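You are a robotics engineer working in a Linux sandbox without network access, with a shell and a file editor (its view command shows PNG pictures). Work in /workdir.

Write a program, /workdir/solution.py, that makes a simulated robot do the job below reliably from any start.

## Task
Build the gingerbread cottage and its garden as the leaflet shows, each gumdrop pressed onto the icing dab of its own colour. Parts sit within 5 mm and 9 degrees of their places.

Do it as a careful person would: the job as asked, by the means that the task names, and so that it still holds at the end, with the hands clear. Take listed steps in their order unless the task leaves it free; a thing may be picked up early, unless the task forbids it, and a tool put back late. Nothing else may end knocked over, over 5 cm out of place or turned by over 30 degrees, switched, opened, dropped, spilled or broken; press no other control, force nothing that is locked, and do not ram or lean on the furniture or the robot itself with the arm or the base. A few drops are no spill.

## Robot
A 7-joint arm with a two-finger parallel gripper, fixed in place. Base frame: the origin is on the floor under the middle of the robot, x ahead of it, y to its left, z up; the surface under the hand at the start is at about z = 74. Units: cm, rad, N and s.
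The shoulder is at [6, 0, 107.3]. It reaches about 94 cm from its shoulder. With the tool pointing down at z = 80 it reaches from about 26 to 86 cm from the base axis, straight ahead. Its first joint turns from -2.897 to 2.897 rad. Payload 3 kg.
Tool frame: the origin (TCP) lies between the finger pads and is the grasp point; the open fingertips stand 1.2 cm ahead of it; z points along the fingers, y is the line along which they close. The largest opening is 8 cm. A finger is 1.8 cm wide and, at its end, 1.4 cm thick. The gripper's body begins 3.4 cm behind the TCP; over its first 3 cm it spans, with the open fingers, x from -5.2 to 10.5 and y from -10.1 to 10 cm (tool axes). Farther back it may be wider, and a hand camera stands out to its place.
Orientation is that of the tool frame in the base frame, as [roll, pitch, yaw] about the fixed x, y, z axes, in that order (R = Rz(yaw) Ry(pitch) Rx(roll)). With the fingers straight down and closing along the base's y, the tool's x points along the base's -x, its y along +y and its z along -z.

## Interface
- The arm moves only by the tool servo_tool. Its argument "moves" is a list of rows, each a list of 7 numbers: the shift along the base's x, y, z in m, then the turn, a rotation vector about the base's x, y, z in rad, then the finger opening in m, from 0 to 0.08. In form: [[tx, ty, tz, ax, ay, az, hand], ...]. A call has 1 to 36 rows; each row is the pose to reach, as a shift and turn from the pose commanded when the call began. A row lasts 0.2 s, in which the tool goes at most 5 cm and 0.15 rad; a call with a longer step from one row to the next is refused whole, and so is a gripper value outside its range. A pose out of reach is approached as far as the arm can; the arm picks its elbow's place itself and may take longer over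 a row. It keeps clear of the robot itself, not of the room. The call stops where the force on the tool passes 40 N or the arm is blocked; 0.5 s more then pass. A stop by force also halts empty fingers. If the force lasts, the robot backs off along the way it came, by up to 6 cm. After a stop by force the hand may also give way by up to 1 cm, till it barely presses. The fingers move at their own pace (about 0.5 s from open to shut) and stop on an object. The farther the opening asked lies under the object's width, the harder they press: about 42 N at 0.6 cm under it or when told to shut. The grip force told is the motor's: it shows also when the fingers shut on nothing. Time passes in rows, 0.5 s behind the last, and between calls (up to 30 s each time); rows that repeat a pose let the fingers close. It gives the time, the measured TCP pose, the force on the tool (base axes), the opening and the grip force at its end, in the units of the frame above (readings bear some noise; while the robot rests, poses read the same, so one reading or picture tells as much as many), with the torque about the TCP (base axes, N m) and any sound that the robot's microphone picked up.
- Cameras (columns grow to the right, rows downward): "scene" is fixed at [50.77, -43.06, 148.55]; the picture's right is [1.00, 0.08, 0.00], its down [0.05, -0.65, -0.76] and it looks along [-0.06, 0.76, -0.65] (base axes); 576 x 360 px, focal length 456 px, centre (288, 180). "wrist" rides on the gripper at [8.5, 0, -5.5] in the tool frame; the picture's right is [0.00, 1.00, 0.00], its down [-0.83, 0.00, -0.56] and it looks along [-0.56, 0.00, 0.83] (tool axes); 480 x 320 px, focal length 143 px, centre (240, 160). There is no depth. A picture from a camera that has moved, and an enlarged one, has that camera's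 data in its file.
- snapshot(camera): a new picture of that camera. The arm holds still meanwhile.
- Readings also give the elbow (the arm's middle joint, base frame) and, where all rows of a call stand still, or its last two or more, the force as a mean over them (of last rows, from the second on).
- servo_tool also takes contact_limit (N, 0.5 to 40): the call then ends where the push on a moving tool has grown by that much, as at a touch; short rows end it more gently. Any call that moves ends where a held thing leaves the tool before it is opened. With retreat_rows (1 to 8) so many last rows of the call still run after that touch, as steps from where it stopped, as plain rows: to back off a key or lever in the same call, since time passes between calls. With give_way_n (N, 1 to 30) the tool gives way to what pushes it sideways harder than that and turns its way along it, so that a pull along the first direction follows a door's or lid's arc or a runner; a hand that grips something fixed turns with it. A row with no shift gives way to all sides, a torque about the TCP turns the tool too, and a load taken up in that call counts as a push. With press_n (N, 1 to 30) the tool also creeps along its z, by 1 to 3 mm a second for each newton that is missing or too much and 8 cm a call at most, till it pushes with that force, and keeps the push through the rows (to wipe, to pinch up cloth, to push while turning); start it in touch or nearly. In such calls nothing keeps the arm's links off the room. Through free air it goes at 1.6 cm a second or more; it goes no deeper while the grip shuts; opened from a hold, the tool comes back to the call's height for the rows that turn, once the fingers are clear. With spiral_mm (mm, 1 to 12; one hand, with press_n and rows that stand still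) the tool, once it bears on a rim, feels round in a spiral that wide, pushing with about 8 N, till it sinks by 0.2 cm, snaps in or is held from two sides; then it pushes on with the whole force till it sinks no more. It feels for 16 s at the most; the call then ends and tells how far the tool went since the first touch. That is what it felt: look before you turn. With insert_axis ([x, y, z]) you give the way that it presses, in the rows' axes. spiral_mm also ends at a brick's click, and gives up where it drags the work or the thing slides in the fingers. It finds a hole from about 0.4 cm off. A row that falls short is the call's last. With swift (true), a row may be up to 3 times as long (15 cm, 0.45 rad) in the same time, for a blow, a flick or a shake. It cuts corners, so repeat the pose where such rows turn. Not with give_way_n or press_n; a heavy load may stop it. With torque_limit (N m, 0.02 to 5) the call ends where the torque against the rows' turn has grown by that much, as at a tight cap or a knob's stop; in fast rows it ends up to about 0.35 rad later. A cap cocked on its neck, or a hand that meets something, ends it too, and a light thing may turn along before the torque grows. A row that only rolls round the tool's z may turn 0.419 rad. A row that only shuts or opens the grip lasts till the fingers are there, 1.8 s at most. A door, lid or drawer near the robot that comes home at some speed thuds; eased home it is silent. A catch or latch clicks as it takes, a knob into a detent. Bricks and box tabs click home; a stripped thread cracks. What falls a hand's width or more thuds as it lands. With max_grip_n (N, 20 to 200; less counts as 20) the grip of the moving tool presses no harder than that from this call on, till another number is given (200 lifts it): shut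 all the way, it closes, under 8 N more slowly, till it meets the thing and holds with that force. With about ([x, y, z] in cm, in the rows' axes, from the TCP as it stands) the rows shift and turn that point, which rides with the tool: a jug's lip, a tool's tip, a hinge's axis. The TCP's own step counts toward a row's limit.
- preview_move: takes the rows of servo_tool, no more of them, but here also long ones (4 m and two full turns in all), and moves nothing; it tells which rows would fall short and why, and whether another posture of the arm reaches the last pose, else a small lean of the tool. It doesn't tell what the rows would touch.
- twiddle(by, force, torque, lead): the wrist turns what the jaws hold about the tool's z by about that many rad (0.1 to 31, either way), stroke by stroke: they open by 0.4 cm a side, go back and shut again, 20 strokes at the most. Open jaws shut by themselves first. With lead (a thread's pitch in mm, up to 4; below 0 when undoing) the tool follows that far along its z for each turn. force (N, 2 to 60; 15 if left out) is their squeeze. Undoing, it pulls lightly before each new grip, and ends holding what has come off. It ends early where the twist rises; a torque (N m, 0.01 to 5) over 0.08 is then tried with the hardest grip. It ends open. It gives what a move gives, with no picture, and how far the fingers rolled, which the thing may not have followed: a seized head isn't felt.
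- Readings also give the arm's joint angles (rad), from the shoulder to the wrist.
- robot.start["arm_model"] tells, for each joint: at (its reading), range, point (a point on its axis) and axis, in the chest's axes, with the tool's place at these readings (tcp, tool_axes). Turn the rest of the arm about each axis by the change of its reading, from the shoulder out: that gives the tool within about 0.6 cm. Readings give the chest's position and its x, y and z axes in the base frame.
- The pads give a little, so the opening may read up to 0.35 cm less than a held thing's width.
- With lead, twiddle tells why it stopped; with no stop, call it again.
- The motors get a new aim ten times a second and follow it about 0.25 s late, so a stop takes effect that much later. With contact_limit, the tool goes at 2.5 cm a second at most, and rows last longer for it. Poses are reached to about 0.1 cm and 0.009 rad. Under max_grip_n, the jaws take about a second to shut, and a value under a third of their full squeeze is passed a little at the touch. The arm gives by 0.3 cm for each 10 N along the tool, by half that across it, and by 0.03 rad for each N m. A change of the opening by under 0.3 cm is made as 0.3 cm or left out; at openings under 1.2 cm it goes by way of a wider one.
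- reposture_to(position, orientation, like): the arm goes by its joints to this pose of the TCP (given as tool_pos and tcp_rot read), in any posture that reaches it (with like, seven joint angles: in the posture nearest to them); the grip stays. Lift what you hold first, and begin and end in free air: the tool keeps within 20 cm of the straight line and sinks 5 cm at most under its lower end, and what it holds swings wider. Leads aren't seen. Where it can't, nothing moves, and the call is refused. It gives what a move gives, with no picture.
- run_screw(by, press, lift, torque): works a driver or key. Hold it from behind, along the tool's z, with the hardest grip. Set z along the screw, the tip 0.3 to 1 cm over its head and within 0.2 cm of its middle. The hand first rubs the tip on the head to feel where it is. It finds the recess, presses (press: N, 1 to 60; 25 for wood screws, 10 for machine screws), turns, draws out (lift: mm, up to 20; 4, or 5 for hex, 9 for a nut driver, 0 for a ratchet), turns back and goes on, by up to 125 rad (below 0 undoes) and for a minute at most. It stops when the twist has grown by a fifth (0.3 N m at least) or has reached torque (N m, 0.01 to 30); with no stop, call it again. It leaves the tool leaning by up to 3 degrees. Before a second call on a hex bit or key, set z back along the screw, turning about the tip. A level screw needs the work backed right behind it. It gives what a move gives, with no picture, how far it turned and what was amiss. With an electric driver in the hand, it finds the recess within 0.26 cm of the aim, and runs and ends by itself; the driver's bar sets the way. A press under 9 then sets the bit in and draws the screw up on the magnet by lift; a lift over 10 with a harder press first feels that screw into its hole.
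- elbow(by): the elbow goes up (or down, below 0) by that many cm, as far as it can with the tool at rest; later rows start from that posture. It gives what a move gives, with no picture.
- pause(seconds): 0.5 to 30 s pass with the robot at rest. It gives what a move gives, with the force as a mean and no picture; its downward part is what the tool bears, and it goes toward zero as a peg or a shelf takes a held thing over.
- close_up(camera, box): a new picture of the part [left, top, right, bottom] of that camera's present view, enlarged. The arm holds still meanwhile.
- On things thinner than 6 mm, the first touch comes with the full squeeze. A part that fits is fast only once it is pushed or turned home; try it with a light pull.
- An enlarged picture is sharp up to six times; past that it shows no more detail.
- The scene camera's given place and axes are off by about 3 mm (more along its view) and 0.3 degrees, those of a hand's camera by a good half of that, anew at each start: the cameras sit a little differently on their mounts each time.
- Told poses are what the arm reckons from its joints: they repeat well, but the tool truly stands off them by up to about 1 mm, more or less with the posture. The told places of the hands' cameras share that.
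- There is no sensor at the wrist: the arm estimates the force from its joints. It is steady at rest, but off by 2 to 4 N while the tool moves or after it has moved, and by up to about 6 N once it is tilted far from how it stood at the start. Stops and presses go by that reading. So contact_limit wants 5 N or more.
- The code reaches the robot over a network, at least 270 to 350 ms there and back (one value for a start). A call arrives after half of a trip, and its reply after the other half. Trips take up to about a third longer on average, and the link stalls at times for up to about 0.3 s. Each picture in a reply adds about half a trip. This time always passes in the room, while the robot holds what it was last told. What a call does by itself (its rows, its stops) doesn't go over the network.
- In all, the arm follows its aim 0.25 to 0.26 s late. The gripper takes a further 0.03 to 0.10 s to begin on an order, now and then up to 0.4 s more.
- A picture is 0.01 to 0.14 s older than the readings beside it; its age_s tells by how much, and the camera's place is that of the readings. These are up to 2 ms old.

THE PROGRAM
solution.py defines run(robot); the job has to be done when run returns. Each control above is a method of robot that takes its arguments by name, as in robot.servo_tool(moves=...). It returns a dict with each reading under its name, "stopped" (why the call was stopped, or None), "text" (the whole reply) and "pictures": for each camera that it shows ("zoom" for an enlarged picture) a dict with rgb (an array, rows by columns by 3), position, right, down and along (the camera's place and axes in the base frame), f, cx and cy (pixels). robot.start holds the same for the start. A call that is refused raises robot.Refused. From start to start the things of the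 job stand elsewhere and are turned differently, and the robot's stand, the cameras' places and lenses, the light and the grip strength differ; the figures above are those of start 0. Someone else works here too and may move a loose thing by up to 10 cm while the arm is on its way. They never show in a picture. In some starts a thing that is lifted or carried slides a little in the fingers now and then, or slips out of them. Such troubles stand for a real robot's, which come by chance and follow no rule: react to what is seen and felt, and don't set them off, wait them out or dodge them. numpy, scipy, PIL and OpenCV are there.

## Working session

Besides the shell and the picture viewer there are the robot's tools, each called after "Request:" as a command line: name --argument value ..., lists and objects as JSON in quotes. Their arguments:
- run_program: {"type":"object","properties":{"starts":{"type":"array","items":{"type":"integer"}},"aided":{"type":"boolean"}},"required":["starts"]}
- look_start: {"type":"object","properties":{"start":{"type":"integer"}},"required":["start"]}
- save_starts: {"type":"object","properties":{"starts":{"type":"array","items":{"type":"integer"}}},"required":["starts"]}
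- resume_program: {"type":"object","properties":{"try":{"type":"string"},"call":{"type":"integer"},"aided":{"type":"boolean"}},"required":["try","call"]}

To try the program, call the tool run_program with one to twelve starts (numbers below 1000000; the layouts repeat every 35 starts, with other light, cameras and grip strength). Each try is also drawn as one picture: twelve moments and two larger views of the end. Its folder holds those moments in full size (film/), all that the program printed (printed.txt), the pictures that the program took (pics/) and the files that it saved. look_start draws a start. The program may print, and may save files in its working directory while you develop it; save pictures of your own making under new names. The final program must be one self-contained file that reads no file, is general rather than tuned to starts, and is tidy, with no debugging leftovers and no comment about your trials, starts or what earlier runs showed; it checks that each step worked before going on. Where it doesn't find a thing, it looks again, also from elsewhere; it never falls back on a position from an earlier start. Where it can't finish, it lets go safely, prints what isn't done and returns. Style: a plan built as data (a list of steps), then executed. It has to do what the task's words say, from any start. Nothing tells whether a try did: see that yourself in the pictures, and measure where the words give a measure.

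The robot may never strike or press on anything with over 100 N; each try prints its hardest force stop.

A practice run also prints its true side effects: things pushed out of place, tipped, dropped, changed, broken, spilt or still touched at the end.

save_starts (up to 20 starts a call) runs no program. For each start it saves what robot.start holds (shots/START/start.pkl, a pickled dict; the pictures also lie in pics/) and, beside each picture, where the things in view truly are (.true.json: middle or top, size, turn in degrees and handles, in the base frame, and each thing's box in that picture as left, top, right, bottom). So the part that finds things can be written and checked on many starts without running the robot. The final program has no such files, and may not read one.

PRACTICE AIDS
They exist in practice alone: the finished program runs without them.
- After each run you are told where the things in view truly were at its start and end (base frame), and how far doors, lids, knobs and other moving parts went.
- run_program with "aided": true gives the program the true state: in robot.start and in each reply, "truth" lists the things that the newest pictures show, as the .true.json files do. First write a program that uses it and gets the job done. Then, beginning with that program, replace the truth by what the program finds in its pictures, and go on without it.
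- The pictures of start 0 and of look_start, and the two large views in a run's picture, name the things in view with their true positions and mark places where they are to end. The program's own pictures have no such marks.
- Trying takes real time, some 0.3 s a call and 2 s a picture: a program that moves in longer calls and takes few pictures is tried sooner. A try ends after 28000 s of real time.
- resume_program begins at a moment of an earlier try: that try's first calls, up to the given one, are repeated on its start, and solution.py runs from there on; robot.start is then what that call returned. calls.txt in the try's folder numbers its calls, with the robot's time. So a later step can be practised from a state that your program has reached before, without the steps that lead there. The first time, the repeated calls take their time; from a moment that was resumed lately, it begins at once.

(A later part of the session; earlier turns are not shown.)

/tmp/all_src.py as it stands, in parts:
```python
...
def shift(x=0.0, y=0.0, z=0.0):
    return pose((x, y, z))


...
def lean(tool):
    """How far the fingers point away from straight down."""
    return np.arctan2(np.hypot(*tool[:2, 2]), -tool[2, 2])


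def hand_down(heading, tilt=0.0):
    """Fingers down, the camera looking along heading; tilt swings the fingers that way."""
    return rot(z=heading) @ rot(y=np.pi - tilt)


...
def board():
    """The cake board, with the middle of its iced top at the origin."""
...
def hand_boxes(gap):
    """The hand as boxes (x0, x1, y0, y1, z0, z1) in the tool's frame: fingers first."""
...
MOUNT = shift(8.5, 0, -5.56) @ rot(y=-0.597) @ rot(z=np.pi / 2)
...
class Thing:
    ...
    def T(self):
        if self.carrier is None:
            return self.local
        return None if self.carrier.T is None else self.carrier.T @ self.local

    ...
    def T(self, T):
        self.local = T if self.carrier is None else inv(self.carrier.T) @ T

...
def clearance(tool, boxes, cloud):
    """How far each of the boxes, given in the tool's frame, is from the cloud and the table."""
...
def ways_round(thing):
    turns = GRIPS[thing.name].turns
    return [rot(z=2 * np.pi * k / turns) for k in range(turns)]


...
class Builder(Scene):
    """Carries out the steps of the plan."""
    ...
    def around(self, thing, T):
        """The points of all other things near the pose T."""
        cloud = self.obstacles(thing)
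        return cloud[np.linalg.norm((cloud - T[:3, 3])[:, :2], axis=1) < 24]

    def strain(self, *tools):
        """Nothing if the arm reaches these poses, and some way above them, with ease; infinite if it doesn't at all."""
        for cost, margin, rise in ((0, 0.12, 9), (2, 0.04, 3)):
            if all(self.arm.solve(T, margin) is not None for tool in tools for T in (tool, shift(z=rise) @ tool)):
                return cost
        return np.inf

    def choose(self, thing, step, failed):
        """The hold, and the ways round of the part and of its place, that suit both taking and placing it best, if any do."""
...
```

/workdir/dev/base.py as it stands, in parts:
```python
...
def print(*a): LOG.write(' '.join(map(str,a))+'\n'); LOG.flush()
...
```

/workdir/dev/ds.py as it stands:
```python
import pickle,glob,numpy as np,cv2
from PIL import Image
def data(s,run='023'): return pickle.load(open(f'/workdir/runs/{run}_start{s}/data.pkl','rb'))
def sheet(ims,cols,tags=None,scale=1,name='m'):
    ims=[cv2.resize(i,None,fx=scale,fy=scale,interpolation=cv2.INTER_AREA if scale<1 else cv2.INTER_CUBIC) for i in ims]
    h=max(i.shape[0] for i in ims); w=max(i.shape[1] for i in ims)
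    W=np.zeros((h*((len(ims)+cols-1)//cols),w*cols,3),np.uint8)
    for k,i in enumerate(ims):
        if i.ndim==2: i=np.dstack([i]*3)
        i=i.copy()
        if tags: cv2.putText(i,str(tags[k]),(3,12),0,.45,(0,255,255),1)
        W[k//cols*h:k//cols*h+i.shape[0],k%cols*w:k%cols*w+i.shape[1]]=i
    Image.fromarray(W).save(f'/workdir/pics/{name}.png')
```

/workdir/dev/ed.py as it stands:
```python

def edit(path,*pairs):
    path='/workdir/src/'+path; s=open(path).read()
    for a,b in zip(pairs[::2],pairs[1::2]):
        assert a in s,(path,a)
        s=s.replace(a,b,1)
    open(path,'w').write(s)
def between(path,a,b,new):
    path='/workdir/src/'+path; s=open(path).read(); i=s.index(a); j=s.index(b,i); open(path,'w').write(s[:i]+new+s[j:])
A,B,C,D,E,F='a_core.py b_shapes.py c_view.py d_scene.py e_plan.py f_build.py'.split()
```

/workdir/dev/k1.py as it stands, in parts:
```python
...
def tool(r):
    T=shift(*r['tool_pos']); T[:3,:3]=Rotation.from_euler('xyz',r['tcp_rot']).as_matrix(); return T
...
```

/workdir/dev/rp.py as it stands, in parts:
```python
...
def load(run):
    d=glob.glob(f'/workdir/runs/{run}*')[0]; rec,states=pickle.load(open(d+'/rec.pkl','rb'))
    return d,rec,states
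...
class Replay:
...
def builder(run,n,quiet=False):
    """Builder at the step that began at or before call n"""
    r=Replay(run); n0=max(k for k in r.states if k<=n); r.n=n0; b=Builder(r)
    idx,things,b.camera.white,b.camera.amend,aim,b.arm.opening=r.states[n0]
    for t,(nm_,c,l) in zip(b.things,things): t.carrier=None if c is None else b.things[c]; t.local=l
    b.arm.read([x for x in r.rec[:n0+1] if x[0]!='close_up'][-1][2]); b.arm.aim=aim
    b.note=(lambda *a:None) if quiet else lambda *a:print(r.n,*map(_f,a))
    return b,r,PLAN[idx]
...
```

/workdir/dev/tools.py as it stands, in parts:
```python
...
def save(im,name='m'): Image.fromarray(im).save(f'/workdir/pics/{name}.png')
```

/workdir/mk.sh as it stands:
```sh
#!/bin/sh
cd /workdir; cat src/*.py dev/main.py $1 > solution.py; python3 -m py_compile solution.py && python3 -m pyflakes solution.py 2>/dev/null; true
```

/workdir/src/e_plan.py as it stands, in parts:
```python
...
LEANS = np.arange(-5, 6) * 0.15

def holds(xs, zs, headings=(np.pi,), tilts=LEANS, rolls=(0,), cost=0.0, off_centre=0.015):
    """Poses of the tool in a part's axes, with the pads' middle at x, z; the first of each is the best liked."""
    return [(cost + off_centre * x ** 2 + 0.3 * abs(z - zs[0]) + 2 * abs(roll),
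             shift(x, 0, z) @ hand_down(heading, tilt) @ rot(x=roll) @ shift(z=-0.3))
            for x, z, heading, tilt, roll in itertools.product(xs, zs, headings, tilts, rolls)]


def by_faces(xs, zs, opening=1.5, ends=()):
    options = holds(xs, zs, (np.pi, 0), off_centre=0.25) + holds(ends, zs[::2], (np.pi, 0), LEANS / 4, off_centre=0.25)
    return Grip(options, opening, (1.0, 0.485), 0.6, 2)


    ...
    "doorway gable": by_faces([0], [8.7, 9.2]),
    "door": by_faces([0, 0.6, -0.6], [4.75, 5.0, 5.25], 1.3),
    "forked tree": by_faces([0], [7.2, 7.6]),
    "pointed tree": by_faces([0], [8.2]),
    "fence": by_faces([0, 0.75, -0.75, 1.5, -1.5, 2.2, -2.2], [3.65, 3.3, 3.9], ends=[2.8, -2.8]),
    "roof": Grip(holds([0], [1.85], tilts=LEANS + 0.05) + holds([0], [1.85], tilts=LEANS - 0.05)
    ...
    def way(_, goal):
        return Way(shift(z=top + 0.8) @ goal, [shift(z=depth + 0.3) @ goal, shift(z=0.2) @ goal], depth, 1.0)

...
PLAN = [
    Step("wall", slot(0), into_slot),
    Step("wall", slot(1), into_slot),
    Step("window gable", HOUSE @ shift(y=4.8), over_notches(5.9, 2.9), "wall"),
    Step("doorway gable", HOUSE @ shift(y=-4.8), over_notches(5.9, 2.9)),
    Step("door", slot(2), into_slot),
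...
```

```bash
cd /workdir/dev && cat > ch.py <<'EOF'
from rp import *
import sys,time,collections
import lib
M=sys.modules[Builder.__module__]
def table(idxs,runs):
    for idx in idxs:
        out=collections.Counter()
        for run in runs:
            r=Replay(run); ns=[n for n,s in r.states.items() if s[0]==idx]
            if not ns: continue
            b,r,step=builder(run,ns[0],quiet=True); res=[]
            b.note=lambda *a:res.append(a)
            th=next(t for t in b.things if t.name==step.part and t.carrier is not b.board)
            c=b.choose(th,step,[])
            if c is None: out['none']+=1; continue
            G=c[0]; mid=(G@shift(z=.3))[:3,3]; tool=b.board.T@c[2]@G
            cam=(tool@MOUNT)[2,3]-tool[2,3]
            out[f'x{abs(mid[0]):.1f} z{mid[2]:.2f} t{lean(G):.2f} {"camlow" if cam<5 else "camhigh"}']+=1
        print(PLAN[idx].part,dict(out))
runs=[d.split('/')[-1] for d in sorted(glob.glob('/workdir/runs/077*')+glob.glob('/workdir/runs/068*'))]
if __name__=='__main__': table([int(a) for a in sys.argv[1:]],runs)
EOF
cat lib.py | head -12; time python3 ch.py 4 9 10 11
```

```text
import glob,sys
sys.path.insert(0,'/workdir/dev')
_src=''.join(open(f).read() for f in sorted(glob.glob('/workdir/src/*.py')))
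open('/tmp/all_src.py','w').write(_src)
exec(compile(_src,'/tmp/all_src.py','exec'))
from ds import *
np.set_printoptions(precision=3,suppress=True,linewidth=170)
MOUNT0=np.eye(4); MOUNT0[:3,:3]=Rotation.from_matrix(np.array([[0,1,0],[-.827,0,-.5622],[-.5622,0,.827]]).T).as_matrix(); MOUNT0[:3,3]=[8.5,0,-5.5]
STARTS=[38,48,60,63,67,49]
WHITE={38:[212,203,188],48:[195,189,184],60:[181,186,187],63:[215,212,204],67:[198,206,205],49:[200,197,191]}
def V(d,s,amend=np.eye(4)): return View(d['pic'],np.array(WHITE[s],float),amend,d['gap'])
def overlay(v,items,k=2):
door {'x0.6 z5.25 t0.30 camhigh': 6, 'x0.6 z5.25 t0.60 camlow': 4, 'x0.6 z5.25 t0.00 camhigh': 1, 'x0.6 z5.25 t0.15 camhigh': 3}
pointed tree {'x0.0 z8.20 t0.00 camhigh': 13, 'x0.0 z8.20 t0.30 camlow': 1}
fence {'x0.8 z3.65 t0.45 camhigh': 3, 'x1.5 z3.65 t0.30 camhigh': 2, 'x1.5 z3.65 t0.30 camlow': 3, 'x2.2 z3.65 t0.00 camhigh': 1, 'x0.8 z3.65 t0.45 camlow': 2, 'x0.8 z3.30 t0.60 camhigh': 1, 'x0.8 z3.30 t0.30 camhigh': 1}
fence {'x0.8 z3.65 t0.30 camlow': 9, 'x1.5 z3.65 t0.15 camlow': 1, 'x1.5 z3.65 t0.45 camhigh': 2, 'x0.8 z3.65 t0.30 camhigh': 1}
real	5m21.460s
user	5m7.856s
sys	0m0.437s
```

```bash
cd /workdir/dev && python3 - <<'EOF'
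from ed import *
edit(E,'''def holds(xs, zs, headings=(np.pi,), tilts=LEANS, rolls=(0,), cost=0.0, off_centre=0.015):''','''def holds(xs, zs, headings=(np.pi,), tilts=LEANS, rolls=(0,), cost=0.0, off_centre=0.015, shallow=0.3):''',
'0.3 * abs(z - zs[0])','shallow * (z - zs[0])',
'''    options = holds(xs, zs, (np.pi, 0), off_centre=0.25) + holds(ends, zs[::2], (np.pi, 0), LEANS / 4, off_centre=0.25)
''','''    options = [hold for places, tilts in ((xs, LEANS), (ends, LEANS / 4))
               for hold in holds(places, zs, (np.pi, 0), tilts, off_centre=0.25, shallow=1.3)]
''',
'[4.75, 5.0, 5.25], 1.3','[4.4, 4.7, 5.0, 5.25], 1.3','[3.65, 3.3, 3.9], ends','[3.0, 3.3, 3.6, 3.9], ends')
EOF
sed -i "s/^runs=.*/runs=[d.split('\/')[-1] for d in sorted(glob.glob('\/workdir\/runs\/077*'))]/" ch.py
(time python3 ch.py 4 10) > /tmp/c1.txt 2>&1 & python3 ch.py 11 8 > /tmp/c2.txt 2>&1; wait; cat /tmp/c1.txt /tmp/c2.txt
```

```text
door {'x0.6 z5.25 t0.15 camhigh': 3, 'x0.6 z5.25 t0.60 camlow': 1, 'x0.6 z4.40 t0.75 camhigh': 1, 'x0.6 z5.25 t0.30 camhigh': 2}
fence {'x1.5 z3.00 t0.45 camhigh': 1, 'x0.8 z3.00 t0.45 camlow': 2, 'x0.8 z3.00 t0.60 camhigh': 1, 'x1.5 z3.00 t0.30 camlow': 1, 'x2.2 z3.00 t0.30 camhigh': 1, 'x0.8 z3.30 t0.30 camhigh': 1}

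real	1m37.362s
user	1m34.168s
sys	0m0.110s
fence {'x1.5 z3.00 t0.45 camhigh': 2, 'x1.5 z3.00 t0.30 camhigh': 1, 'x0.8 z3.00 t0.45 camlow': 4}
forked tree {'x0.0 z7.20 t0.30 camlow': 5, 'x0.0 z7.20 t0.60 camlow': 1, 'x0.0 z7.20 t0.00 camhigh': 1}
```

```bash
cd /workdir/dev && cat > ch2.py <<'EOF'
from rp import *
run=sys.argv[1]; r=Replay(run); n=[n for n,s in r.states.items() if s[0]==4][0]
b,r,step=builder(run,n,quiet=True); th=next(t for t in b.things if t.name=='door')
boxes=hand_boxes(1.3); cs=b.around(th,th.T); goal=b.board.T@step.goal; cg=b.around(th,goal)
def room(tools,cloud):
    tools=[shift(z=7)@tools[0],shift(z=3)@tools[0],*tools]
    r=np.min([clearance(T,boxes,cloud) for T in tools],0); return f'{r[:8].min():5.2f}({r[:8].argmin()}) {r[8:].min():5.2f}({r[8:].argmin()})'
for z in (4.4,4.7,5.25):
  for x,tilt in ((0,-.75),(0.6,-.75),(0.6,-.6),(0.6,-.45),(0.6,-.3),(-.6,.3),(-.6,.45),(-0.6,.6),(-.6,.75),(0,.75)):
    G=shift(x,0,z)@hand_down(np.pi,tilt)@shift(z=-.3)
    o=f'z{z} x{x:4.1f} t{tilt:5.2f} tcpx {G[0,3]:5.2f} take '+' / '.join(room([th.T@t@G],cs)+f' s{b.strain(th.T@t@G)}' for t in ways_round(th)[:1])
    for t in ways_round(th):
        w=step.way(th.shape,goal@t); tools=[T@G for T in (w.entry,*w.descent[:2],w.descent[-1])]
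        o+=' | '+room(tools,cg)+f' s{b.strain(tools[-1])}'
    print(o)
EOF
python3 ch2.py 077_start141
```

```text
z4.4 x 0.0 t-0.75 tcpx -0.20 take  0.05(7)  0.42(0) sinf | -0.40(1)  0.78(0) sinf | -0.59(7) -1.73(5) s0
z4.4 x 0.6 t-0.75 tcpx  0.40 take  0.05(7)  0.01(0) sinf | -0.67(0)  0.18(0) sinf | -0.57(7) -1.51(5) s0
z4.4 x 0.6 t-0.60 tcpx  0.43 take  0.05(7) -0.15(0) sinf | -0.66(0) -0.29(0) sinf | -0.55(7) -1.26(0) s0
z4.4 x 0.6 t-0.45 tcpx  0.47 take  0.05(7) -0.34(0) sinf | -0.64(0) -0.85(0) s0 | -0.47(7) -1.18(0) s0
z4.4 x 0.6 t-0.30 tcpx  0.51 take  0.05(7) -0.49(0) sinf | -0.63(0) -1.24(0) s0 | -0.26(7) -1.57(2) s0
z4.4 x-0.6 t 0.30 tcpx -0.51 take  0.05(7) -0.49(0) s0 | -0.64(6) -1.33(3) s0 | -0.13(3) -1.22(2) s0
z4.4 x-0.6 t 0.45 tcpx -0.47 take  0.05(7) -1.13(3) s0 | -0.67(6) -1.53(3) s0 | -0.15(3) -1.10(2) s0
z4.4 x-0.6 t 0.60 tcpx -0.43 take  0.05(7) -1.44(3) s0 | -0.64(6) -1.66(5) s0 | -0.07(3) -0.64(2) sinf
z4.4 x-0.6 t 0.75 tcpx -0.40 take  0.05(7) -3.33(5) sinf | -0.65(6) -2.13(5) s0 |  0.11(3) -0.10(3) sinf
z4.4 x 0.0 t 0.75 tcpx  0.20 take  0.05(7) -3.71(5) sinf | -0.65(6) -1.72(5) s0 |  0.25(1) -0.27(3) sinf
z4.7 x 0.0 t-0.75 tcpx -0.20 take  0.05(7)  0.64(0) sinf | -0.45(0)  0.69(0) sinf | -0.54(7) -1.53(5) s0
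z4.7 x 0.6 t-0.75 tcpx  0.40 take  0.05(7)  0.23(0) sinf | -0.67(0)  0.12(0) sinf | -0.65(7) -1.30(5) s0
z4.7 x 0.6 t-0.60 tcpx  0.43 take  0.05(7)  0.10(0) sinf | -0.67(0) -0.31(0) sinf | -0.48(7) -1.17(0) s0
z4.7 x 0.6 t-0.45 tcpx  0.47 take  0.05(7) -0.07(0) sinf | -0.67(0) -0.88(0) s0 | -0.22(5) -1.16(2) s0
z4.7 x 0.6 t-0.30 tcpx  0.51 take  0.05(7) -0.20(0) sinf | -0.67(0) -1.24(0) s0 | -0.08(7) -1.48(2) s0
z4.7 x-0.6 t 0.30 tcpx -0.51 take  0.05(7) -0.20(0) s0 | -0.37(7) -1.34(3) s0 | -0.19(5) -1.10(2) s0
z4.7 x-0.6 t 0.45 tcpx -0.47 take  0.05(7) -1.00(3) s0 | -0.56(6) -1.53(3) s0 | -0.12(3) -0.99(2) s0
z4.7 x-0.6 t 0.60 tcpx -0.43 take  0.05(7) -1.44(3) s0 | -0.74(6) -1.41(5) s0 | -0.01(3) -0.39(2) sinf
z4.7 x-0.6 t 0.75 tcpx -0.40 take  0.05(7) -3.13(5) sinf | -0.74(6) -1.91(5) s0 |  0.12(3)  0.02(3) sinf
z4.7 x 0.0 t 0.75 tcpx  0.20 take  0.05(7) -3.50(5) sinf | -0.65(6) -1.53(3) s0 |  0.25(1) -0.23(3) sinf
z5.25 x 0.0 t-0.75 tcpx -0.20 take  0.11(7)  1.04(0) sinf | -0.30(0)  0.60(0) sinf | -0.57(7) -1.29(0) s0
z5.25 x 0.6 t-0.75 tcpx  0.40 take  0.05(7)  0.63(0) sinf | -0.59(0)  0.06(0) sinf | -0.54(7) -1.23(0) s0
z5.25 x 0.6 t-0.60 tcpx  0.43 take  0.05(7)  0.56(0) sinf | -0.63(0) -0.47(0) sinf | -0.27(7) -1.23(0) s0
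z5.25 x 0.6 t-0.45 tcpx  0.47 take  0.05(7)  0.42(0) sinf | -0.60(0) -1.03(0) s0 | -0.15(3) -1.30(2) s0
z5.25 x 0.6 t-0.30 tcpx  0.51 take  0.05(7)  0.32(0) sinf | -0.57(0) -1.24(0) s0 | -0.05(5) -1.17(2) s0
z5.25 x-0.6 t 0.30 tcpx -0.51 take  0.05(7)  0.05(3) s0 | -0.37(7) -1.53(3) s0 | -0.15(3) -0.88(2) s0
z5.25 x-0.6 t 0.45 tcpx -0.47 take  0.05(7) -0.73(3) s0 | -0.37(7) -1.53(3) s0 | -0.15(3) -0.50(2) s0
z5.25 x-0.6 t 0.60 tcpx -0.43 take  0.05(7) -1.48(3) s0 | -0.37(7) -1.40(3) s0 | -0.08(3)  0.06(2) sinf
z5.25 x-0.6 t 0.75 tcpx -0.40 take  0.05(7) -3.02(5) sinf | -0.74(6) -1.51(5) s0 |  0.05(3)  0.29(3) sinf
z5.25 x 0.0 t 0.75 tcpx  0.20 take  0.11(7) -3.38(5) sinf | -0.73(6) -1.33(3) s0 |  0.25(1) -0.04(3) sinf
```

```bash
cd /workdir/dev && python3 - <<'EOF'
from ed import *
edit(E,'[4.4, 4.7, 5.0, 5.25], 1.3','[4.7, 5.0, 5.25], 1.3')
EOF
cd .. && ./mk.sh && cp -r src /tmp/src_083
```

```text
(no output)
```

Request:
run_program --starts '[149,150,151,152,153,155,157,158]' --aided true

```text
start 149: the program ran to its end; ended at 1039 s after 492 calls; force stops 0; side effects: none; picture: runs/083_start149/film.png
truly, at the start (base frame, cm): iced cake board middle [49.2, 38.4, 75.1], turned -140.0 degrees; gingerbread side wall middle [36.0, 62.7, 78.2], turned 12.0 degrees; doorway gable middle [34.4, 70.2, 79.7], turned 12.0 degrees; gingerbread roof panel middle [24.6, 45.1, 75.0], turned 49.0 degrees; gingerbread fence middle [71.2, 31.5, 76.9], turned 42.0 degrees; gingerbread side wall middle [36.8, 59.0, 78.2], turned 12.0 degrees; window gable middle [35.2, 66.5, 79.7], turned 12.0 degrees; gingerbread roof panel middle [11.3, 70.8, 75.0], turned 83.0 degrees; gingerbread fence middle [73.6, 28.8, 76.9], turned 42.0 degrees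; forked tree half middle [80.8, 20.7, 78.8], turned 42.0 degrees; pointed tree half middle [78.4, 23.4, 79.1], turned 42.0 degrees; red gingerbread door middle [76.0, 26.1, 77.3], turned 42.0 degrees; wafer roll middle [76.1, 5.2, 75.0], turned -175.0 degrees; red gumdrop middle [72.1, 16.8, 75.5], turned 9.0 degrees; yellow gumdrop middle [83.4, 29.6, 75.0], turned 139.0 degrees; green gumdrop middle [86.5, 12.9, 75.0], turned 75.0 degrees
truly, at the end (base frame, cm): iced cake board middle [49.3, 38.4, 75.1], turned -140.0 degrees; gingerbread side wall middle [51.7, 35.9, 78.4], turned 129.0 degrees; doorway gable middle [51.9, 42.3, 80.9], turned -141.0 degrees; gingerbread roof panel middle [58.1, 41.2, 83.9], turned -141.0 degrees; gingerbread fence middle [42.2, 44.9, 77.1], turned -140.0 degrees; gingerbread side wall middle [58.2, 41.2, 78.4], turned 130.0 degrees; gingerbread roof panel middle [51.8, 36.1, 83.9], turned 39.0 degrees; gingerbread fence middle [51.0, 52.1, 77.1], turned -140.0 degrees; forked tree half middle [45.8, 28.4, 79.0], turned -140.0 degrees; pointed tree half middle [45.8, 28.4, 80.3], turned 130.0 degrees; red gingerbread door middle [51.8, 44.9, 77.5], turned 130.0 degrees; wafer roll middle [55.0, 38.5, 86.6], turned -141.0 degrees; red gumdrop middle [44.0, 40.8, 77.2], turned 80.0 degrees; yellow gumdrop middle [42.0, 36.2, 77.2], turned 159.0 degrees; green gumdrop middle [38.4, 39.8, 77.2], turned -66.0 degrees; purple gumdrop middle [37.0, 35.0, 77.2], turned 150.0 degrees

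start 150: the program ran to its end; ended at 201 s after 95 calls; force stops 0; side effects: gb gable1 broken; picture: runs/083_start150/film.png
truly, at the start (base frame, cm): iced cake board middle [52.9, -3.9, 75.1], turned 15.0 degrees; gingerbread side wall middle [65.4, 21.4, 78.2], turned 11.0 degrees; doorway gable middle [63.9, 28.8, 79.7], turned 11.0 degrees; gingerbread roof panel middle [47.5, 44.9, 75.0], turned 154.0 degrees; gingerbread fence middle [62.9, -31.6, 76.9], turned 5.0 degrees; gingerbread side wall middle [66.1, 17.6, 78.2], turned 11.0 degrees; window gable middle [64.6, 25.1, 79.7], turned 11.0 degrees; gingerbread roof panel middle [44.7, 24.3, 75.0], turned -116.0 degrees; gingerbread fence middle [63.2, -35.2, 76.9], turned 5.0 degrees; forked tree half middle [64.0, -46.0, 78.8], turned 5.0 degrees; pointed tree half middle [63.7, -42.4, 79.1], turned 5.0 degrees; red gingerbread door middle [63.4, -38.8, 77.3], turned 5.0 degrees; wafer roll middle [39.2, -29.3, 74.7], turned -167.0 degrees; red gumdrop middle [51.2, -26.9, 75.5], turned -154.0 degrees; yellow gumdrop middle [77.1, -31.2, 75.0], turned -33.0 degrees; green gumdrop middle [72.3, -24.5, 75.0], turned 178.0 degrees
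truly, at the end (base frame, cm): iced cake board middle [52.9, -3.9, 75.1], turned 15.0 degrees; gingerbread side wall middle [51.8, -0.6, 78.4], turned 105.0 degrees; doorway gable middle [63.9, 28.8, 79.7], turned 11.0 degrees; gingerbread roof panel middle [47.5, 44.9, 75.0], turned 154.0 degrees; gingerbread fence middle [62.9, -31.6, 76.9], turned 5.0 degrees; gingerbread side wall middle [43.6, -2.8, 78.4], turned -75.0 degrees; window gable middle [-1430.6, -1434.4, -5995.1], turned 11.0 degrees; gingerbread roof panel middle [44.7, 24.3, 75.0], turned -116.0 degrees; gingerbread fence middle [63.2, -35.2, 76.9], turned 5.0 degrees; forked tree half middle [64.0, -46.0, 78.8], turned 5.0 degrees; pointed tree half middle [63.7, -42.4, 79.1], turned 5.0 degrees; red gingerbread door middle [63.4, -38.8, 77.3], turned 5.0 degrees; wafer roll middle [39.2, -29.3, 74.7], turned -167.0 degrees; red gumdrop middle [51.2, -26.9, 75.5], turned -154.0 degrees; yellow gumdrop middle [77.1, -31.2, 75.0], turned -33.0 degrees; green gumdrop middle [72.3, -24.5, 75.0], turned 178.0 degrees
Stopped because something broke. Not done: window gable, doorway gable, door, roof, roof, wafer, forked tree, pointed tree, fence, fence, red gumdrop, yellow gumdrop, green gumdrop, purple gumdrop.

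start 151: the program ran to its end; ended at 949 s after 451 calls; force stops 0; side effects: none; picture: runs/083_start151/film.png
truly, at the start (base frame, cm): iced cake board middle [57.1, 38.8, 75.1], turned -45.0 degrees; gingerbread side wall middle [42.7, 61.8, 78.2], turned 33.0 degrees; doorway gable middle [38.6, 68.2, 79.7], turned 33.0 degrees; gingerbread roof panel middle [31.0, 47.4, 75.0], turned 52.0 degrees; gingerbread fence middle [78.5, 29.6, 76.9], turned 26.0 degrees; gingerbread side wall middle [44.7, 58.6, 78.2], turned 33.0 degrees; window gable middle [40.6, 65.0, 79.7], turned 33.0 degrees; gingerbread roof panel middle [14.6, 66.3, 75.0], turned -40.0 degrees; gingerbread fence middle [80.1, 26.4, 76.9], turned 26.0 degrees; forked tree half middle [84.9, 16.7, 78.8], turned 26.0 degrees; pointed tree half middle [83.3, 20.0, 79.1], turned 26.0 degrees; red gingerbread door middle [81.7, 23.2, 77.3], turned 26.0 degrees; wafer roll middle [65.2, 10.1, 74.7], turned 48.0 degrees; red gumdrop middle [48.0, 22.8, 75.0], turned -134.0 degrees; yellow gumdrop middle [43.3, 30.9, 75.0], turned -177.0 degrees; green gumdrop middle [71.8, -4.0, 75.0], turned 79.0 degrees
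truly, at the end (base frame, cm): iced cake board middle [57.2, 38.9, 75.1], turned -44.0 degrees; gingerbread side wall middle [59.4, 41.5, 78.4], turned 45.0 degrees; doorway gable middle [53.0, 41.1, 80.9], turned -45.0 degrees; gingerbread roof panel middle [59.3, 41.7, 83.9], turned 135.0 degrees; gingerbread fence middle [51.4, 31.3, 77.1], turned 136.0 degrees; gingerbread side wall middle [53.4, 47.4, 78.4], turned 45.0 degrees; window gable middle [59.7, 47.9, 80.9], turned 135.0 degrees; gingerbread roof panel middle [53.5, 47.4, 83.9], turned 135.0 degrees; gingerbread fence middle [43.4, 39.0, 77.1], turned -45.0 degrees; forked tree half middle [67.5, 36.5, 79.0], turned 136.0 degrees; pointed tree half middle [67.5, 36.5, 80.3], turned -134.0 degrees; red gingerbread door middle [50.5, 40.7, 77.5], turned 46.0 degrees; wafer roll middle [56.4, 44.5, 86.6], turned 135.0 degrees; red gumdrop middle [55.4, 33.4, 77.2], turned 19.0 degrees; yellow gumdrop middle [60.1, 31.8, 77.2], turned -161.0 degrees; green gumdrop middle [57.0, 27.9, 77.2], turned -25.0 degrees

start 152: the program ran to its end; ended at 149 s after 66 calls; force stops 0; side effects: gb wall0 broken; picture: runs/083_start152/film.png
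truly, at the start (base frame, cm): iced cake board middle [39.6, 46.5, 75.1], turned 145.0 degrees; gingerbread side wall middle [21.5, 71.5, 78.2], turned 28.0 degrees; doorway gable middle [18.0, 78.3, 79.7], turned 28.0 degrees; gingerbread roof panel middle [10.4, 56.2, 75.0], turned 41.0 degrees; gingerbread fence middle [60.6, 34.1, 76.9], turned 44.0 degrees; gingerbread side wall middle [23.3, 68.2, 78.2], turned 28.0 degrees; window gable middle [19.8, 74.9, 79.7], turned 28.0 degrees; gingerbread roof panel middle [-2.4, 71.9, 75.0], turned -119.0 degrees; gingerbread fence middle [63.1, 31.5, 76.9], turned 44.0 degrees; forked tree half middle [70.6, 23.7, 78.8], turned 44.0 degrees; pointed tree half middle [68.1, 26.3, 79.1], turned 44.0 degrees; red gingerbread door middle [65.6, 28.9, 77.3], turned 44.0 degrees; wafer roll middle [57.3, 20.7, 75.2], turned 160.0 degrees; red gumdrop middle [44.8, 17.8, 75.0], turned 19.0 degrees; yellow gumdrop middle [66.8, 44.2, 75.0], turned 106.0 degrees; green gumdrop middle [64.1, 3.7, 75.0], turned 91.0 degrees
truly, at the end (base frame, cm): iced cake board middle [39.6, 46.5, 75.1], turned 145.0 degrees; gingerbread side wall middle [353.9, -1661.6, -5996.6], turned 28.0 degrees; doorway gable middle [18.0, 78.3, 79.7], turned 28.0 degrees; gingerbread roof panel middle [10.4, 56.2, 75.0], turned 41.0 degrees; gingerbread fence middle [60.6, 34.1, 76.9], turned 44.0 degrees; gingerbread side wall middle [44.8, 38.7, 78.5], turned 55.0 degrees; window gable middle [19.8, 74.9, 79.7], turned 28.0 degrees; gingerbread roof panel middle [-2.4, 71.9, 75.0], turned -119.0 degrees; gingerbread fence middle [63.1, 31.5, 76.9], turned 44.0 degrees; forked tree half middle [70.6, 23.7, 78.8], turned 44.0 degrees; pointed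 tree half middle [68.1, 26.3, 79.1], turned 44.0 degrees; red gingerbread door middle [65.6, 28.9, 77.3], turned 44.0 degrees; wafer roll middle [57.3, 20.7, 75.2], turned 160.0 degrees; red gumdrop middle [44.8, 17.8, 75.0], turned 19.0 degrees; yellow gumdrop middle [66.8, 44.2, 75.0], turned 106.0 degrees; green gumdrop middle [64.1, 3.7, 75.0], turned 91.0 degrees
Stopped because something broke. Not done: wall, window gable, doorway gable, door, roof, roof, wafer, forked tree, pointed tree, fence, fence, red gumdrop, yellow gumdrop, green gumdrop, purple gumdrop.

start 153: the program ran to its end; ended at 73 s after 31 calls; force stops 0; side effects: gb wall1 broken; picture: runs/083_start153/film.png
truly, at the start (base frame, cm): iced cake board middle [36.1, 57.0, 75.1], turned 142.0 degrees; gingerbread side wall middle [17.1, 75.1, 78.2], turned 24.0 degrees; doorway gable middle [14.1, 82.1, 79.7], turned 24.0 degrees; gingerbread roof panel middle [0.3, 67.1, 75.0], turned 125.0 degrees; gingerbread fence middle [59.4, 49.6, 76.9], turned 69.0 degrees; gingerbread side wall middle [18.7, 71.7, 78.2], turned 24.0 degrees; window gable middle [15.6, 78.6, 79.7], turned 24.0 degrees; gingerbread roof panel middle [-11.8, 76.8, 75.0], turned 95.0 degrees; gingerbread fence middle [62.7, 48.4, 76.9], turned 69.0 degrees; forked tree half middle [72.9, 44.6, 78.8], turned 69.0 degrees; pointed tree half middle [69.5, 45.9, 79.1], turned 69.0 degrees; red gingerbread door middle [66.1, 47.1, 77.3], turned 69.0 degrees; wafer roll middle [59.5, 18.6, 75.0], turned 40.0 degrees; red gumdrop middle [33.5, 35.5, 75.0], turned 119.0 degrees; yellow gumdrop middle [38.3, 22.1, 75.0], turned 38.0 degrees; green gumdrop middle [72.4, 30.3, 75.0], turned 68.0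 degrees
truly, at the end (base frame, cm): iced cake board middle [36.1, 57.0, 75.1], turned 142.0 degrees; gingerbread side wall middle [17.1, 75.1, 78.2], turned 24.0 degrees; doorway gable middle [14.1, 82.1, 79.7], turned 24.0 degrees; gingerbread roof panel middle [0.3, 67.1, 75.0], turned 125.0 degrees; gingerbread fence middle [59.4, 49.6, 76.9], turned 69.0 degrees; gingerbread side wall middle [63.6, -1937.5, -5996.6], turned 24.0 degrees; window gable middle [15.6, 78.6, 79.7], turned 24.0 degrees; gingerbread roof panel middle [-11.8, 76.8, 75.0], turned 95.0 degrees; gingerbread fence middle [62.7, 48.4, 76.9], turned 69.0 degrees; forked tree half middle [72.9, 44.6, 78.8], turned 69.0 degrees; pointed tree half middle [69.5, 45.9, 79.1], turned 69.0 degrees; red gingerbread door middle [66.1, 47.1, 77.3], turned 69.0 degrees; wafer roll middle [59.5, 18.6, 75.0], turned 40.0 degrees; red gumdrop middle [33.5, 35.5, 75.0], turned 119.0 degrees; yellow gumdrop middle [38.3, 22.1, 75.0], turned 38.0 degrees; green gumdrop middle [72.4, 30.3, 75.0], turned 68.0 degrees
Stopped because something broke. Not done: wall, wall, window gable, doorway gable, door, roof, roof, wafer, forked tree, pointed tree, fence, fence, red gumdrop, yellow gumdrop, green gumdrop, purple gumdrop.

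start 155: the program ran to its end; ended at 74 s after 31 calls; force stops 0; side effects: gb wall1 broken; picture: runs/083_start155/film.png
truly, at the start (base frame, cm): iced cake board middle [36.5, 42.6, 75.1], turned 116.0 degrees; gingerbread side wall middle [24.0, 67.3, 78.2], turned 45.0 degrees; doorway gable middle [18.6, 72.6, 79.7], turned 45.0 degrees; gingerbread roof panel middle [11.9, 58.5, 75.0], turned 41.0 degrees; gingerbread fence middle [59.2, 35.5, 76.9], turned 45.0 degrees; gingerbread side wall middle [26.6, 64.6, 78.2], turned 45.0 degrees; window gable middle [21.3, 69.9, 79.7], turned 45.0 degrees; gingerbread roof panel middle [3.3, 77.4, 75.0], turned -100.0 degrees; gingerbread fence middle [61.8, 33.0, 76.9], turned 45.0 degrees; forked tree half middle [69.4, 25.3, 78.8], turned 45.0 degrees; pointed tree half middle [66.9, 27.9, 79.1], turned 45.0 degrees; red gingerbread door middle [64.3, 30.4, 77.3], turned 45.0 degrees; wafer roll middle [74.2, 14.5, 74.7], turned -41.0 degrees; red gumdrop middle [64.2, 13.8, 75.0], turned 164.0 degrees; yellow gumdrop middle [57.7, 13.3, 75.3], turned -112.0 degrees; green gumdrop middle [67.8, 38.5, 75.0], turned -53.0 degrees
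truly, at the end (base frame, cm): iced cake board middle [36.5, 42.6, 75.1], turned 116.0 degrees; gingerbread side wall middle [24.0, 67.2, 78.2], turned 45.0 degrees; doorway gable middle [18.6, 72.6, 79.7], turned 45.0 degrees; gingerbread roof panel middle [11.9, 58.5, 75.0], turned 41.0 degrees; gingerbread fence middle [59.2, 35.5, 76.9], turned 45.0 degrees; gingerbread side wall middle [71.1, -1944.5, -5996.6], turned 45.0 degrees; window gable middle [21.3, 69.9, 79.7], turned 45.0 degrees; gingerbread roof panel middle [3.3, 77.4, 75.0], turned -100.0 degrees; gingerbread fence middle [61.8, 33.0, 76.9], turned 45.0 degrees; forked tree half middle [69.4, 25.3, 78.8], turned 45.0 degrees; pointed tree half middle [66.9, 27.9, 79.1], turned 45.0 degrees; red gingerbread door middle [64.3, 30.4, 77.3], turned 45.0 degrees; wafer roll middle [74.2, 14.5, 74.7], turned -41.0 degrees; red gumdrop middle [64.2, 13.8, 75.0], turned 164.0 degrees; yellow gumdrop middle [57.7, 13.3, 75.3], turned -112.0 degrees; green gumdrop middle [67.8, 38.5, 75.0], turned -53.0 degrees
Stopped because something broke. Not done: wall, wall, window gable, doorway gable, door, roof, roof, wafer, forked tree, pointed tree, fence, fence, red gumdrop, yellow gumdrop, green gumdrop, purple gumdrop.

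start 157: the program ran to its end; ended at 191 s after 95 calls; force stops 0; side effects: gb gable1 broken; picture: runs/083_start157/film.png
truly, at the start (base frame, cm): iced cake board middle [48.1, 44.4, 75.1], turned -43.0 degrees; gingerbread side wall middle [33.3, 65.1, 78.2], turned 21.0 degrees; doorway gable middle [30.6, 72.2, 79.7], turned 21.0 degrees; gingerbread roof panel middle [22.7, 52.9, 75.0], turned 57.0 degrees; gingerbread fence middle [66.3, 35.5, 76.9], turned 45.0 degrees; gingerbread side wall middle [34.7, 61.6, 78.2], turned 21.0 degrees; window gable middle [32.0, 68.7, 79.7], turned 21.0 degrees; gingerbread roof panel middle [9.2, 71.0, 75.0], turned -91.0 degrees; gingerbread fence middle [68.9, 33.0, 76.9], turned 45.0 degrees; forked tree half middle [76.5, 25.3, 78.8], turned 45.0 degrees; pointed tree half middle [74.0, 27.9, 79.1], turned 45.0 degrees; red gingerbread door middle [71.4, 30.4, 77.3], turned 45.0 degrees; wafer roll middle [75.9, 9.5, 74.7], turned -79.0 degrees; red gumdrop middle [43.4, 24.7, 75.0], turned -80.0 degrees; yellow gumdrop middle [68.8, 47.1, 75.0], turned -6.0 degrees; green gumdrop middle [56.7, 9.2, 75.0], turned -125.0 degrees
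truly, at the end (base frame, cm): iced cake board middle [48.1, 44.4, 75.1], turned -43.0 degrees; gingerbread side wall middle [50.2, 47.2, 78.5], turned 47.0 degrees; doorway gable middle [30.6, 72.3, 79.7], turned 21.0 degrees; gingerbread roof panel middle [22.7, 52.9, 75.0], turned 57.0 degrees; gingerbread fence middle [66.3, 35.5, 76.9], turned 45.0 degrees; gingerbread side wall middle [44.1, 52.9, 78.4], turned 47.0 degrees; window gable middle [7.1, -2015.3, -5995.1], turned 21.0 degrees; gingerbread roof panel middle [9.2, 71.0, 75.0], turned -91.0 degrees; gingerbread fence middle [68.9, 33.0, 76.9], turned 45.0 degrees; forked tree half middle [76.5, 25.3, 78.8], turned 45.0 degrees; pointed tree half middle [74.0, 27.9, 79.1], turned 45.0 degrees; red gingerbread door middle [71.4, 30.4, 77.3], turned 45.0 degrees; wafer roll middle [75.9, 9.5, 74.7], turned -79.0 degrees; red gumdrop middle [43.4, 24.7, 75.0], turned -80.0 degrees; yellow gumdrop middle [68.8, 47.1, 75.0], turned -6.0 degrees; green gumdrop middle [56.7, 9.2, 75.0], turned -125.0 degrees
Stopped because something broke. Not done: window gable, doorway gable, door, roof, roof, wafer, forked tree, pointed tree, fence, fence, red gumdrop, yellow gumdrop, green gumdrop, purple gumdrop.

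start 158: the program ran to its end; ended at 270 s after 133 calls; force stops 0; side effects: gb door broken; picture: runs/083_start158/film.png
truly, at the start (base frame, cm): iced cake board middle [51.9, 50.2, 75.1], turned -44.0 degrees; gingerbread side wall middle [32.8, 71.2, 78.2], turned 33.0 degrees; doorway gable middle [28.7, 77.6, 79.7], turned 33.0 degrees; gingerbread roof panel middle [17.2, 63.6, 75.0], turned -42.0 degrees; gingerbread fence middle [70.6, 37.8, 76.9], turned 49.0 degrees; gingerbread side wall middle [34.9, 68.0, 78.2], turned 33.0 degrees; window gable middle [30.7, 74.4, 79.7], turned 33.0 degrees; gingerbread roof panel middle [10.6, 77.3, 75.0], turned -4.0 degrees; gingerbread fence middle [73.3, 35.5, 76.9], turned 49.0 degrees; forked tree half middle [81.5, 28.4, 78.8], turned 49.0 degrees; pointed tree half middle [78.8, 30.8, 79.1], turned 49.0 degrees; red gingerbread door middle [76.0, 33.1, 77.3], turned 49.0 degrees; wafer roll middle [78.1, 12.8, 74.7], turned 151.0 degrees; red gumdrop middle [42.9, 35.6, 75.0], turned 127.0 degrees; yellow gumdrop middle [59.5, 18.9, 75.0], turned -75.0 degrees; green gumdrop middle [63.1, 14.6, 75.0], turned 62.0 degrees
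truly, at the end (base frame, cm): iced cake board middle [51.9, 50.2, 75.1], turned -44.0 degrees; gingerbread side wall middle [54.1, 52.9, 78.4], turned 46.0 degrees; doorway gable middle [47.8, 52.4, 80.9], turned -44.0 degrees; gingerbread roof panel middle [17.2, 63.6, 75.0], turned -42.0 degrees; gingerbread fence middle [70.6, 37.8, 76.9], turned 49.0 degrees; gingerbread side wall middle [48.1, 58.8, 78.4], turned 46.0 degrees; window gable middle [54.4, 59.3, 80.9], turned -44.0 degrees; gingerbread roof panel middle [10.6, 77.3, 75.0], turned -4.0 degrees; gingerbread fence middle [73.3, 35.5, 76.9], turned 49.0 degrees; forked tree half middle [81.5, 28.4, 78.8], turned 49.0 degrees; pointed tree half middle [79.1, 30.5, 79.1], turned 49.0 degrees; red gingerbread door middle [-343.0, -2365.3, -5997.5], turned 49.0 degrees; wafer roll middle [78.1, 12.8, 74.7], turned 151.0 degrees; red gumdrop middle [42.9, 35.6, 75.0], turned 127.0 degrees; yellow gumdrop middle [59.5, 18.9, 75.0], turned -75.0 degrees; green gumdrop middle [63.1, 14.6, 75.0], turned 62.0 degrees
Stopped because something broke. Not done: door, roof, roof, wafer, forked tree, pointed tree, fence, fence, red gumdrop, yellow gumdrop, green gumdrop, purple gumdrop.
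```

```bash
cd /workdir && python3 dev/sum.py 083
```

```text
083_start149: |17 wal es.18<45 wall doesn't go into its place>es |89 wal es |120 win es |144 doo es |167 doo es |199 roo <204 roof has been moved>es |224 roo es |245 waf es |269 for es |301 poi ~0.2~0.2es |323 fen es |353 fen es |383 red es! |412 yel es! |438 gre es! |465 pur es! END 492
083_start150: |17 wal es |47 wal g0.11es |80 win <91  heard: crash><93 fingers missed window gable> END 95
   PRINTED: Stopped because something broke. Not done: window gable, doorway gable, door, roof, roof, wafer, forked tree, pointed tree, fence, fence, red gumdrop, yellow gumdrop, green gumdrop, purple gumdrop.
083_start151: |17 wal es |46 wal es |75 win es |97 doo es |119 doo es |152 roo ~1.0~1.0es |173 roo es |195 waf es |217 for es |247 poi es |271 fen es |300 fen Ges |330 red es! |357 yel es! |384 gre es! |413 pur <419 purple gumdrop has been moved>es! END 451
083_start152: |17 wal es |47 wal <60  heard: crash><62 fingers missed wall> END 66
   PRINTED: Stopped because something broke. Not done: wall, window gable, doorway gable, door, roof, roof, wafer, forked tree, pointed tree, fence, fence, red gumdrop, yellow gumdrop, green gumdrop, purple gumdrop.
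083_start153: |17 wal <27  heard: crash><29 fingers missed wall> END 31
   PRINTED: Stopped because something broke. Not done: wall, wall, window gable, doorway gable, door, roof, roof, wafer, forked tree, pointed tree, fence, fence, red gumdrop, yellow gumdrop, green gumdrop, purple gumdrop.
083_start155: |17 wal <27  heard: crash><29 fingers missed wall> END 31
   PRINTED: Stopped because something broke. Not done: wall, wall, window gable, doorway gable, door, roof, roof, wafer, forked tree, pointed tree, fence, fence, red gumdrop, yellow gumdrop, green gumdrop, purple gumdrop.
083_start157: |19 wal es |49 wal es |78 win <89  heard: crash><89 STOP  the held thing left the tool; t><91 fingers missed window gable> END 95
   PRINTED: Stopped because something broke. Not done: window gable, doorway gable, door, roof, roof, wafer, forked tree, pointed tree, fence, fence, red gumdrop, yellow gumdrop, green gumdrop, purple gumdrop.
083_start158: |17 wal es |46 wal es |75 win es |97 doo es |119 doo <129  heard: crash><131 fingers missed door> END 133
   PRINTED: Stopped because something broke. Not done: door, roof, roof, wafer, forked tree, pointed tree, fence, fence, red gumdrop, yellow gumdrop, green gumdrop, purple gumdrop.
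```

```bash
cd /workdir/dev && cat > g7.py <<'EOF'
import sys,glob,pickle,numpy as np
for d in sorted(glob.glob(f'/workdir/runs/{sys.argv[1]}*')):
    rec,_=pickle.load(open(d+'/rec.pkl','rb')); o=d[-3:]+': '
    sv=[(n,kw,r) for n,(k,kw,r) in enumerate(rec) if k=='servo_tool']
    for i,(n,kw,r) in enumerate(sv):
        if i and len(kw['moves'])==1 and np.abs(kw['moves'][0][:6]).max()<1e-6 and .003<kw['moves'][0][6]<.0059:
            p=sv[i-1]; o+=f"{sv[i-2][2]['finger_gap']:.2f}>{p[2]['finger_gap']:.2f}>{r['finger_gap']:.2f}/{r['finger_force']:.0f}/{r['clock']-p[2]['clock']:.1f}{'X' if 'crash' in r['text'] else ''} "
    print(o)
EOF
python3 g7.py 083; python3 g7.py 077
```

```text
149: 1.50>1.00>0.60/5/1.4 1.50>1.00>0.60/4/1.2 1.50>1.00>0.60/5/1.4 1.50>1.00>0.60/4/1.3 1.50>1.00>0.60/5/1.4 1.30>1.00>0.57/4/1.6 1.50>1.00>0.59/5/1.2 1.50>1.00>0.59/5/1.2 1.50>1.00>0.60/5/1.4 1.50>1.00>0.59/5/1.5 
150: 1.51>0.99>0.61/6/1.5 1.51>0.99>0.61/6/1.4 1.51>0.99>0.41/0/1.8X 
151: 1.49>1.01>0.60/5/1.5 1.49>1.01>0.60/5/1.5 1.49>1.01>0.60/5/1.5 1.49>1.01>0.60/5/1.5 1.30>1.01>0.58/5/1.6 1.49>1.01>0.60/6/1.5 1.49>1.01>0.60/5/1.5 1.49>1.01>0.60/5/1.4 1.49>1.01>0.60/4/1.6 
152: 1.50>0.99>0.60/4/1.4 1.50>0.99>0.39/0/2.0X 
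153: 1.51>1.01>0.39/0/2.0X 
155: 1.50>1.00>0.40/0/1.8X 
157: 1.50>0.99>0.61/9/1.2 1.50>0.99>0.61/8/1.4 1.50>0.99>0.40/0/1.5X 
158: 1.50>1.01>0.59/6/1.4 1.50>1.01>0.59/7/1.5 1.50>1.01>0.59/7/1.7 1.50>1.01>0.59/8/1.4 1.29>1.01>0.73/20/2.2X 
141: 1.49>1.01>0.60/6/1.3 1.49>1.01>0.60/7/1.2 1.49>1.01>0.60/7/1.3 1.49>1.01>0.60/7/1.1 1.30>1.01>0.58/6/1.1 1.49>1.01>0.60/6/1.1 1.49>1.01>0.60/6/1.3 1.49>1.01>0.60/6/1.1 1.49>1.01>0.60/6/1.3 
142: 1.49>0.99>0.59/4/1.2 1.49>0.99>0.59/5/1.0 1.49>0.99>0.59/4/1.0 1.49>0.99>0.59/4/1.3 1.30>0.99>0.59/3/1.0 1.49>0.99>0.59/4/1.2 1.49>0.99>0.59/4/1.0 1.49>0.99>0.59/4/1.2 1.49>0.99>0.59/4/1.2 1.49>0.99>0.59/4/1.0 
143: 1.50>1.00>0.60/8/1.2 1.50>1.00>0.60/8/1.0 1.50>1.00>0.60/8/1.2 1.50>1.00>0.60/8/1.0 1.30>1.00>0.57/8/1.2 1.30>1.00>0.55/6/1.2 1.50>1.00>0.60/9/1.3 1.50>1.00>0.60/7/1.0 1.50>1.00>0.60/8/1.2 1.50>1.00>0.60/8/1.2 1.50>1.00>0.60/8/1.2 1.50>1.00>0.60/8/1.0 
144: 1.49>0.99>0.59/9/1.2 1.49>0.99>0.59/9/1.0 1.49>0.99>0.59/9/1.0 1.49>0.99>0.59/10/1.0 1.30>0.99>0.56/7/1.2 1.49>0.99>0.59/9/1.2 1.49>0.99>0.59/8/1.2 1.49>0.99>0.59/9/1.4 1.49>0.99>0.59/9/1.4 1.49>0.99>0.59/9/1.0 1.49>0.99>0.59/8/1.1 
145: 1.49>1.01>0.60/9/1.0 1.49>1.01>0.60/8/1.2 1.49>1.01>0.60/8/1.2 1.49>1.01>0.60/8/1.1 1.30>1.01>0.58/8/1.2 1.49>1.01>0.60/8/1.3 1.49>1.01>0.60/8/1.5 1.49>1.01>0.60/8/1.2 1.49>1.01>0.60/8/1.2 
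146: 1.50>0.99>0.61/4/1.2 1.50>0.99>0.61/5/1.2 1.50>0.99>0.61/5/1.1 1.50>0.99>0.65/24/1.1X 
147: 1.51>0.99>0.60/4/1.3 1.51>0.99>0.60/4/1.2 1.51>0.99>0.60/4/1.2 1.51>0.99>0.60/4/1.1 1.30>0.99>0.57/4/1.3 1.51>0.99>0.60/5/1.2 1.51>0.99>0.60/5/1.3 1.51>0.99>0.60/4/1.3 1.51>0.99>0.60/5/1.1 1.51>0.99>0.60/4/1.1 
148: 1.50>0.99>0.59/5/1.3 1.50>0.99>0.59/6/1.2 1.50>0.99>0.59/6/1.0 1.50>0.99>0.59/6/1.2 1.30>0.99>0.55/4/1.2 1.50>0.99>0.59/6/1.0 1.50>0.99>0.59/6/1.0 1.50>0.99>0.59/6/1.0 1.50>0.99>0.59/6/1.2 
```

```bash
cd /workdir && python3 - <<'EOF'
from PIL import Image
import glob
ims=[]
for d in ('083_start153','083_start155','083_start150','078_start146'):
    im=Image.open(f'runs/{d}/film.png'); ims.append(im.crop((640,600,1280,1000)))
W=Image.new('RGB',(1280,800))
for i,im in enumerate(ims): W.paste(im,(i%2*640,i//2*400))
W.save('pics/m.png')
EOF
```

```text
(no output)
```

View /workdir/pics/m.png

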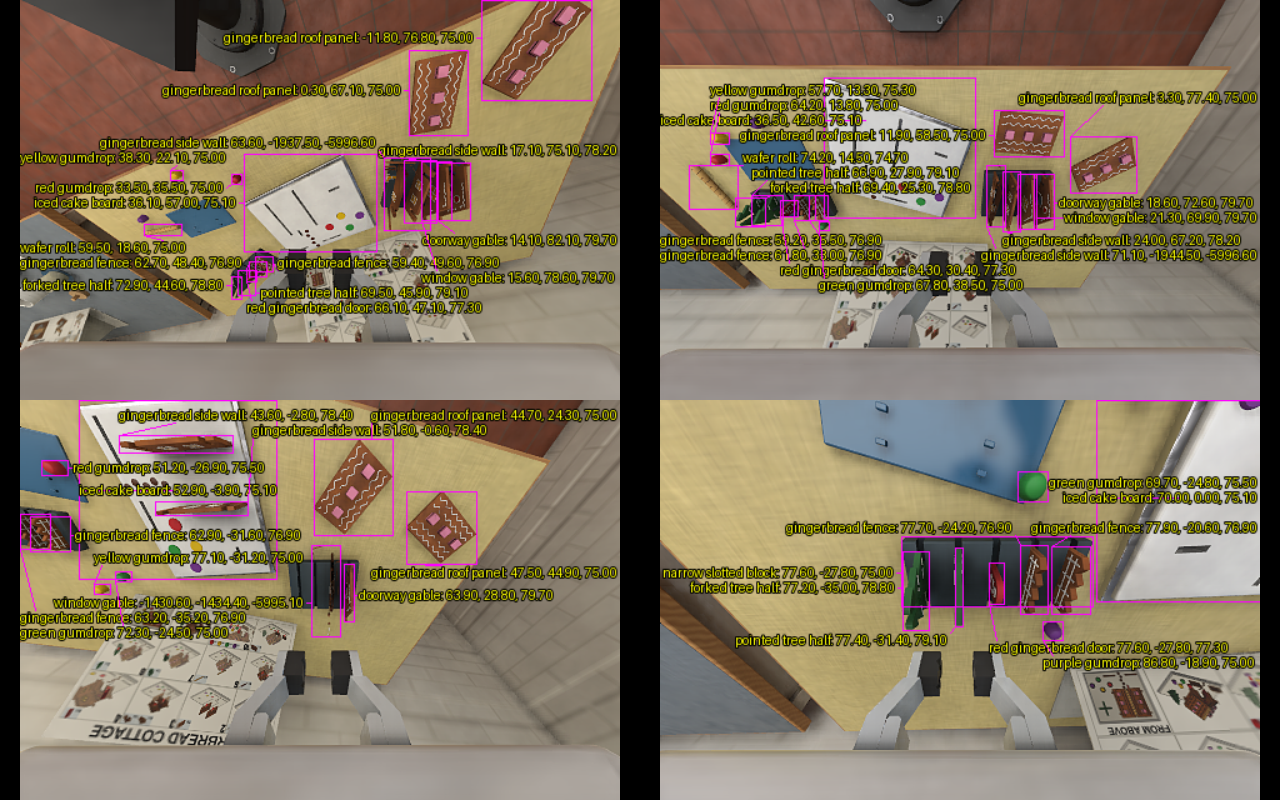

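```bash
cd /workdir && cat > solution.py <<'EOF'
import numpy as np, pickle
def run(robot):
    t=robot.start['clock']; L=[]
    def go(*ops,dz=0):
        nonlocal t
        r=robot.servo_tool(moves=[[0,0,dz*(k+1)/100,0,0,0,o/100] for k,o in enumerate(ops)]); d=r['clock']-t; t=r['clock']
        return r['finger_gap'],d
    for pre in ((1.5,1.0),(1.5,),(3.0,)):
        for a in np.arange(0.30,0.63,0.02) if pre!=(3.0,) else np.arange(.2,1.7,.05):
            o=[]
            for rep in range(3 if pre!=(3.0,) else 1):
                go(0.); [go(p) for p in pre]; o.append(go(a))
            L.append((pre,a,o))
    pickle.dump(L,open('L.pkl','wb'))
EOF
```

```text
(no output)
```

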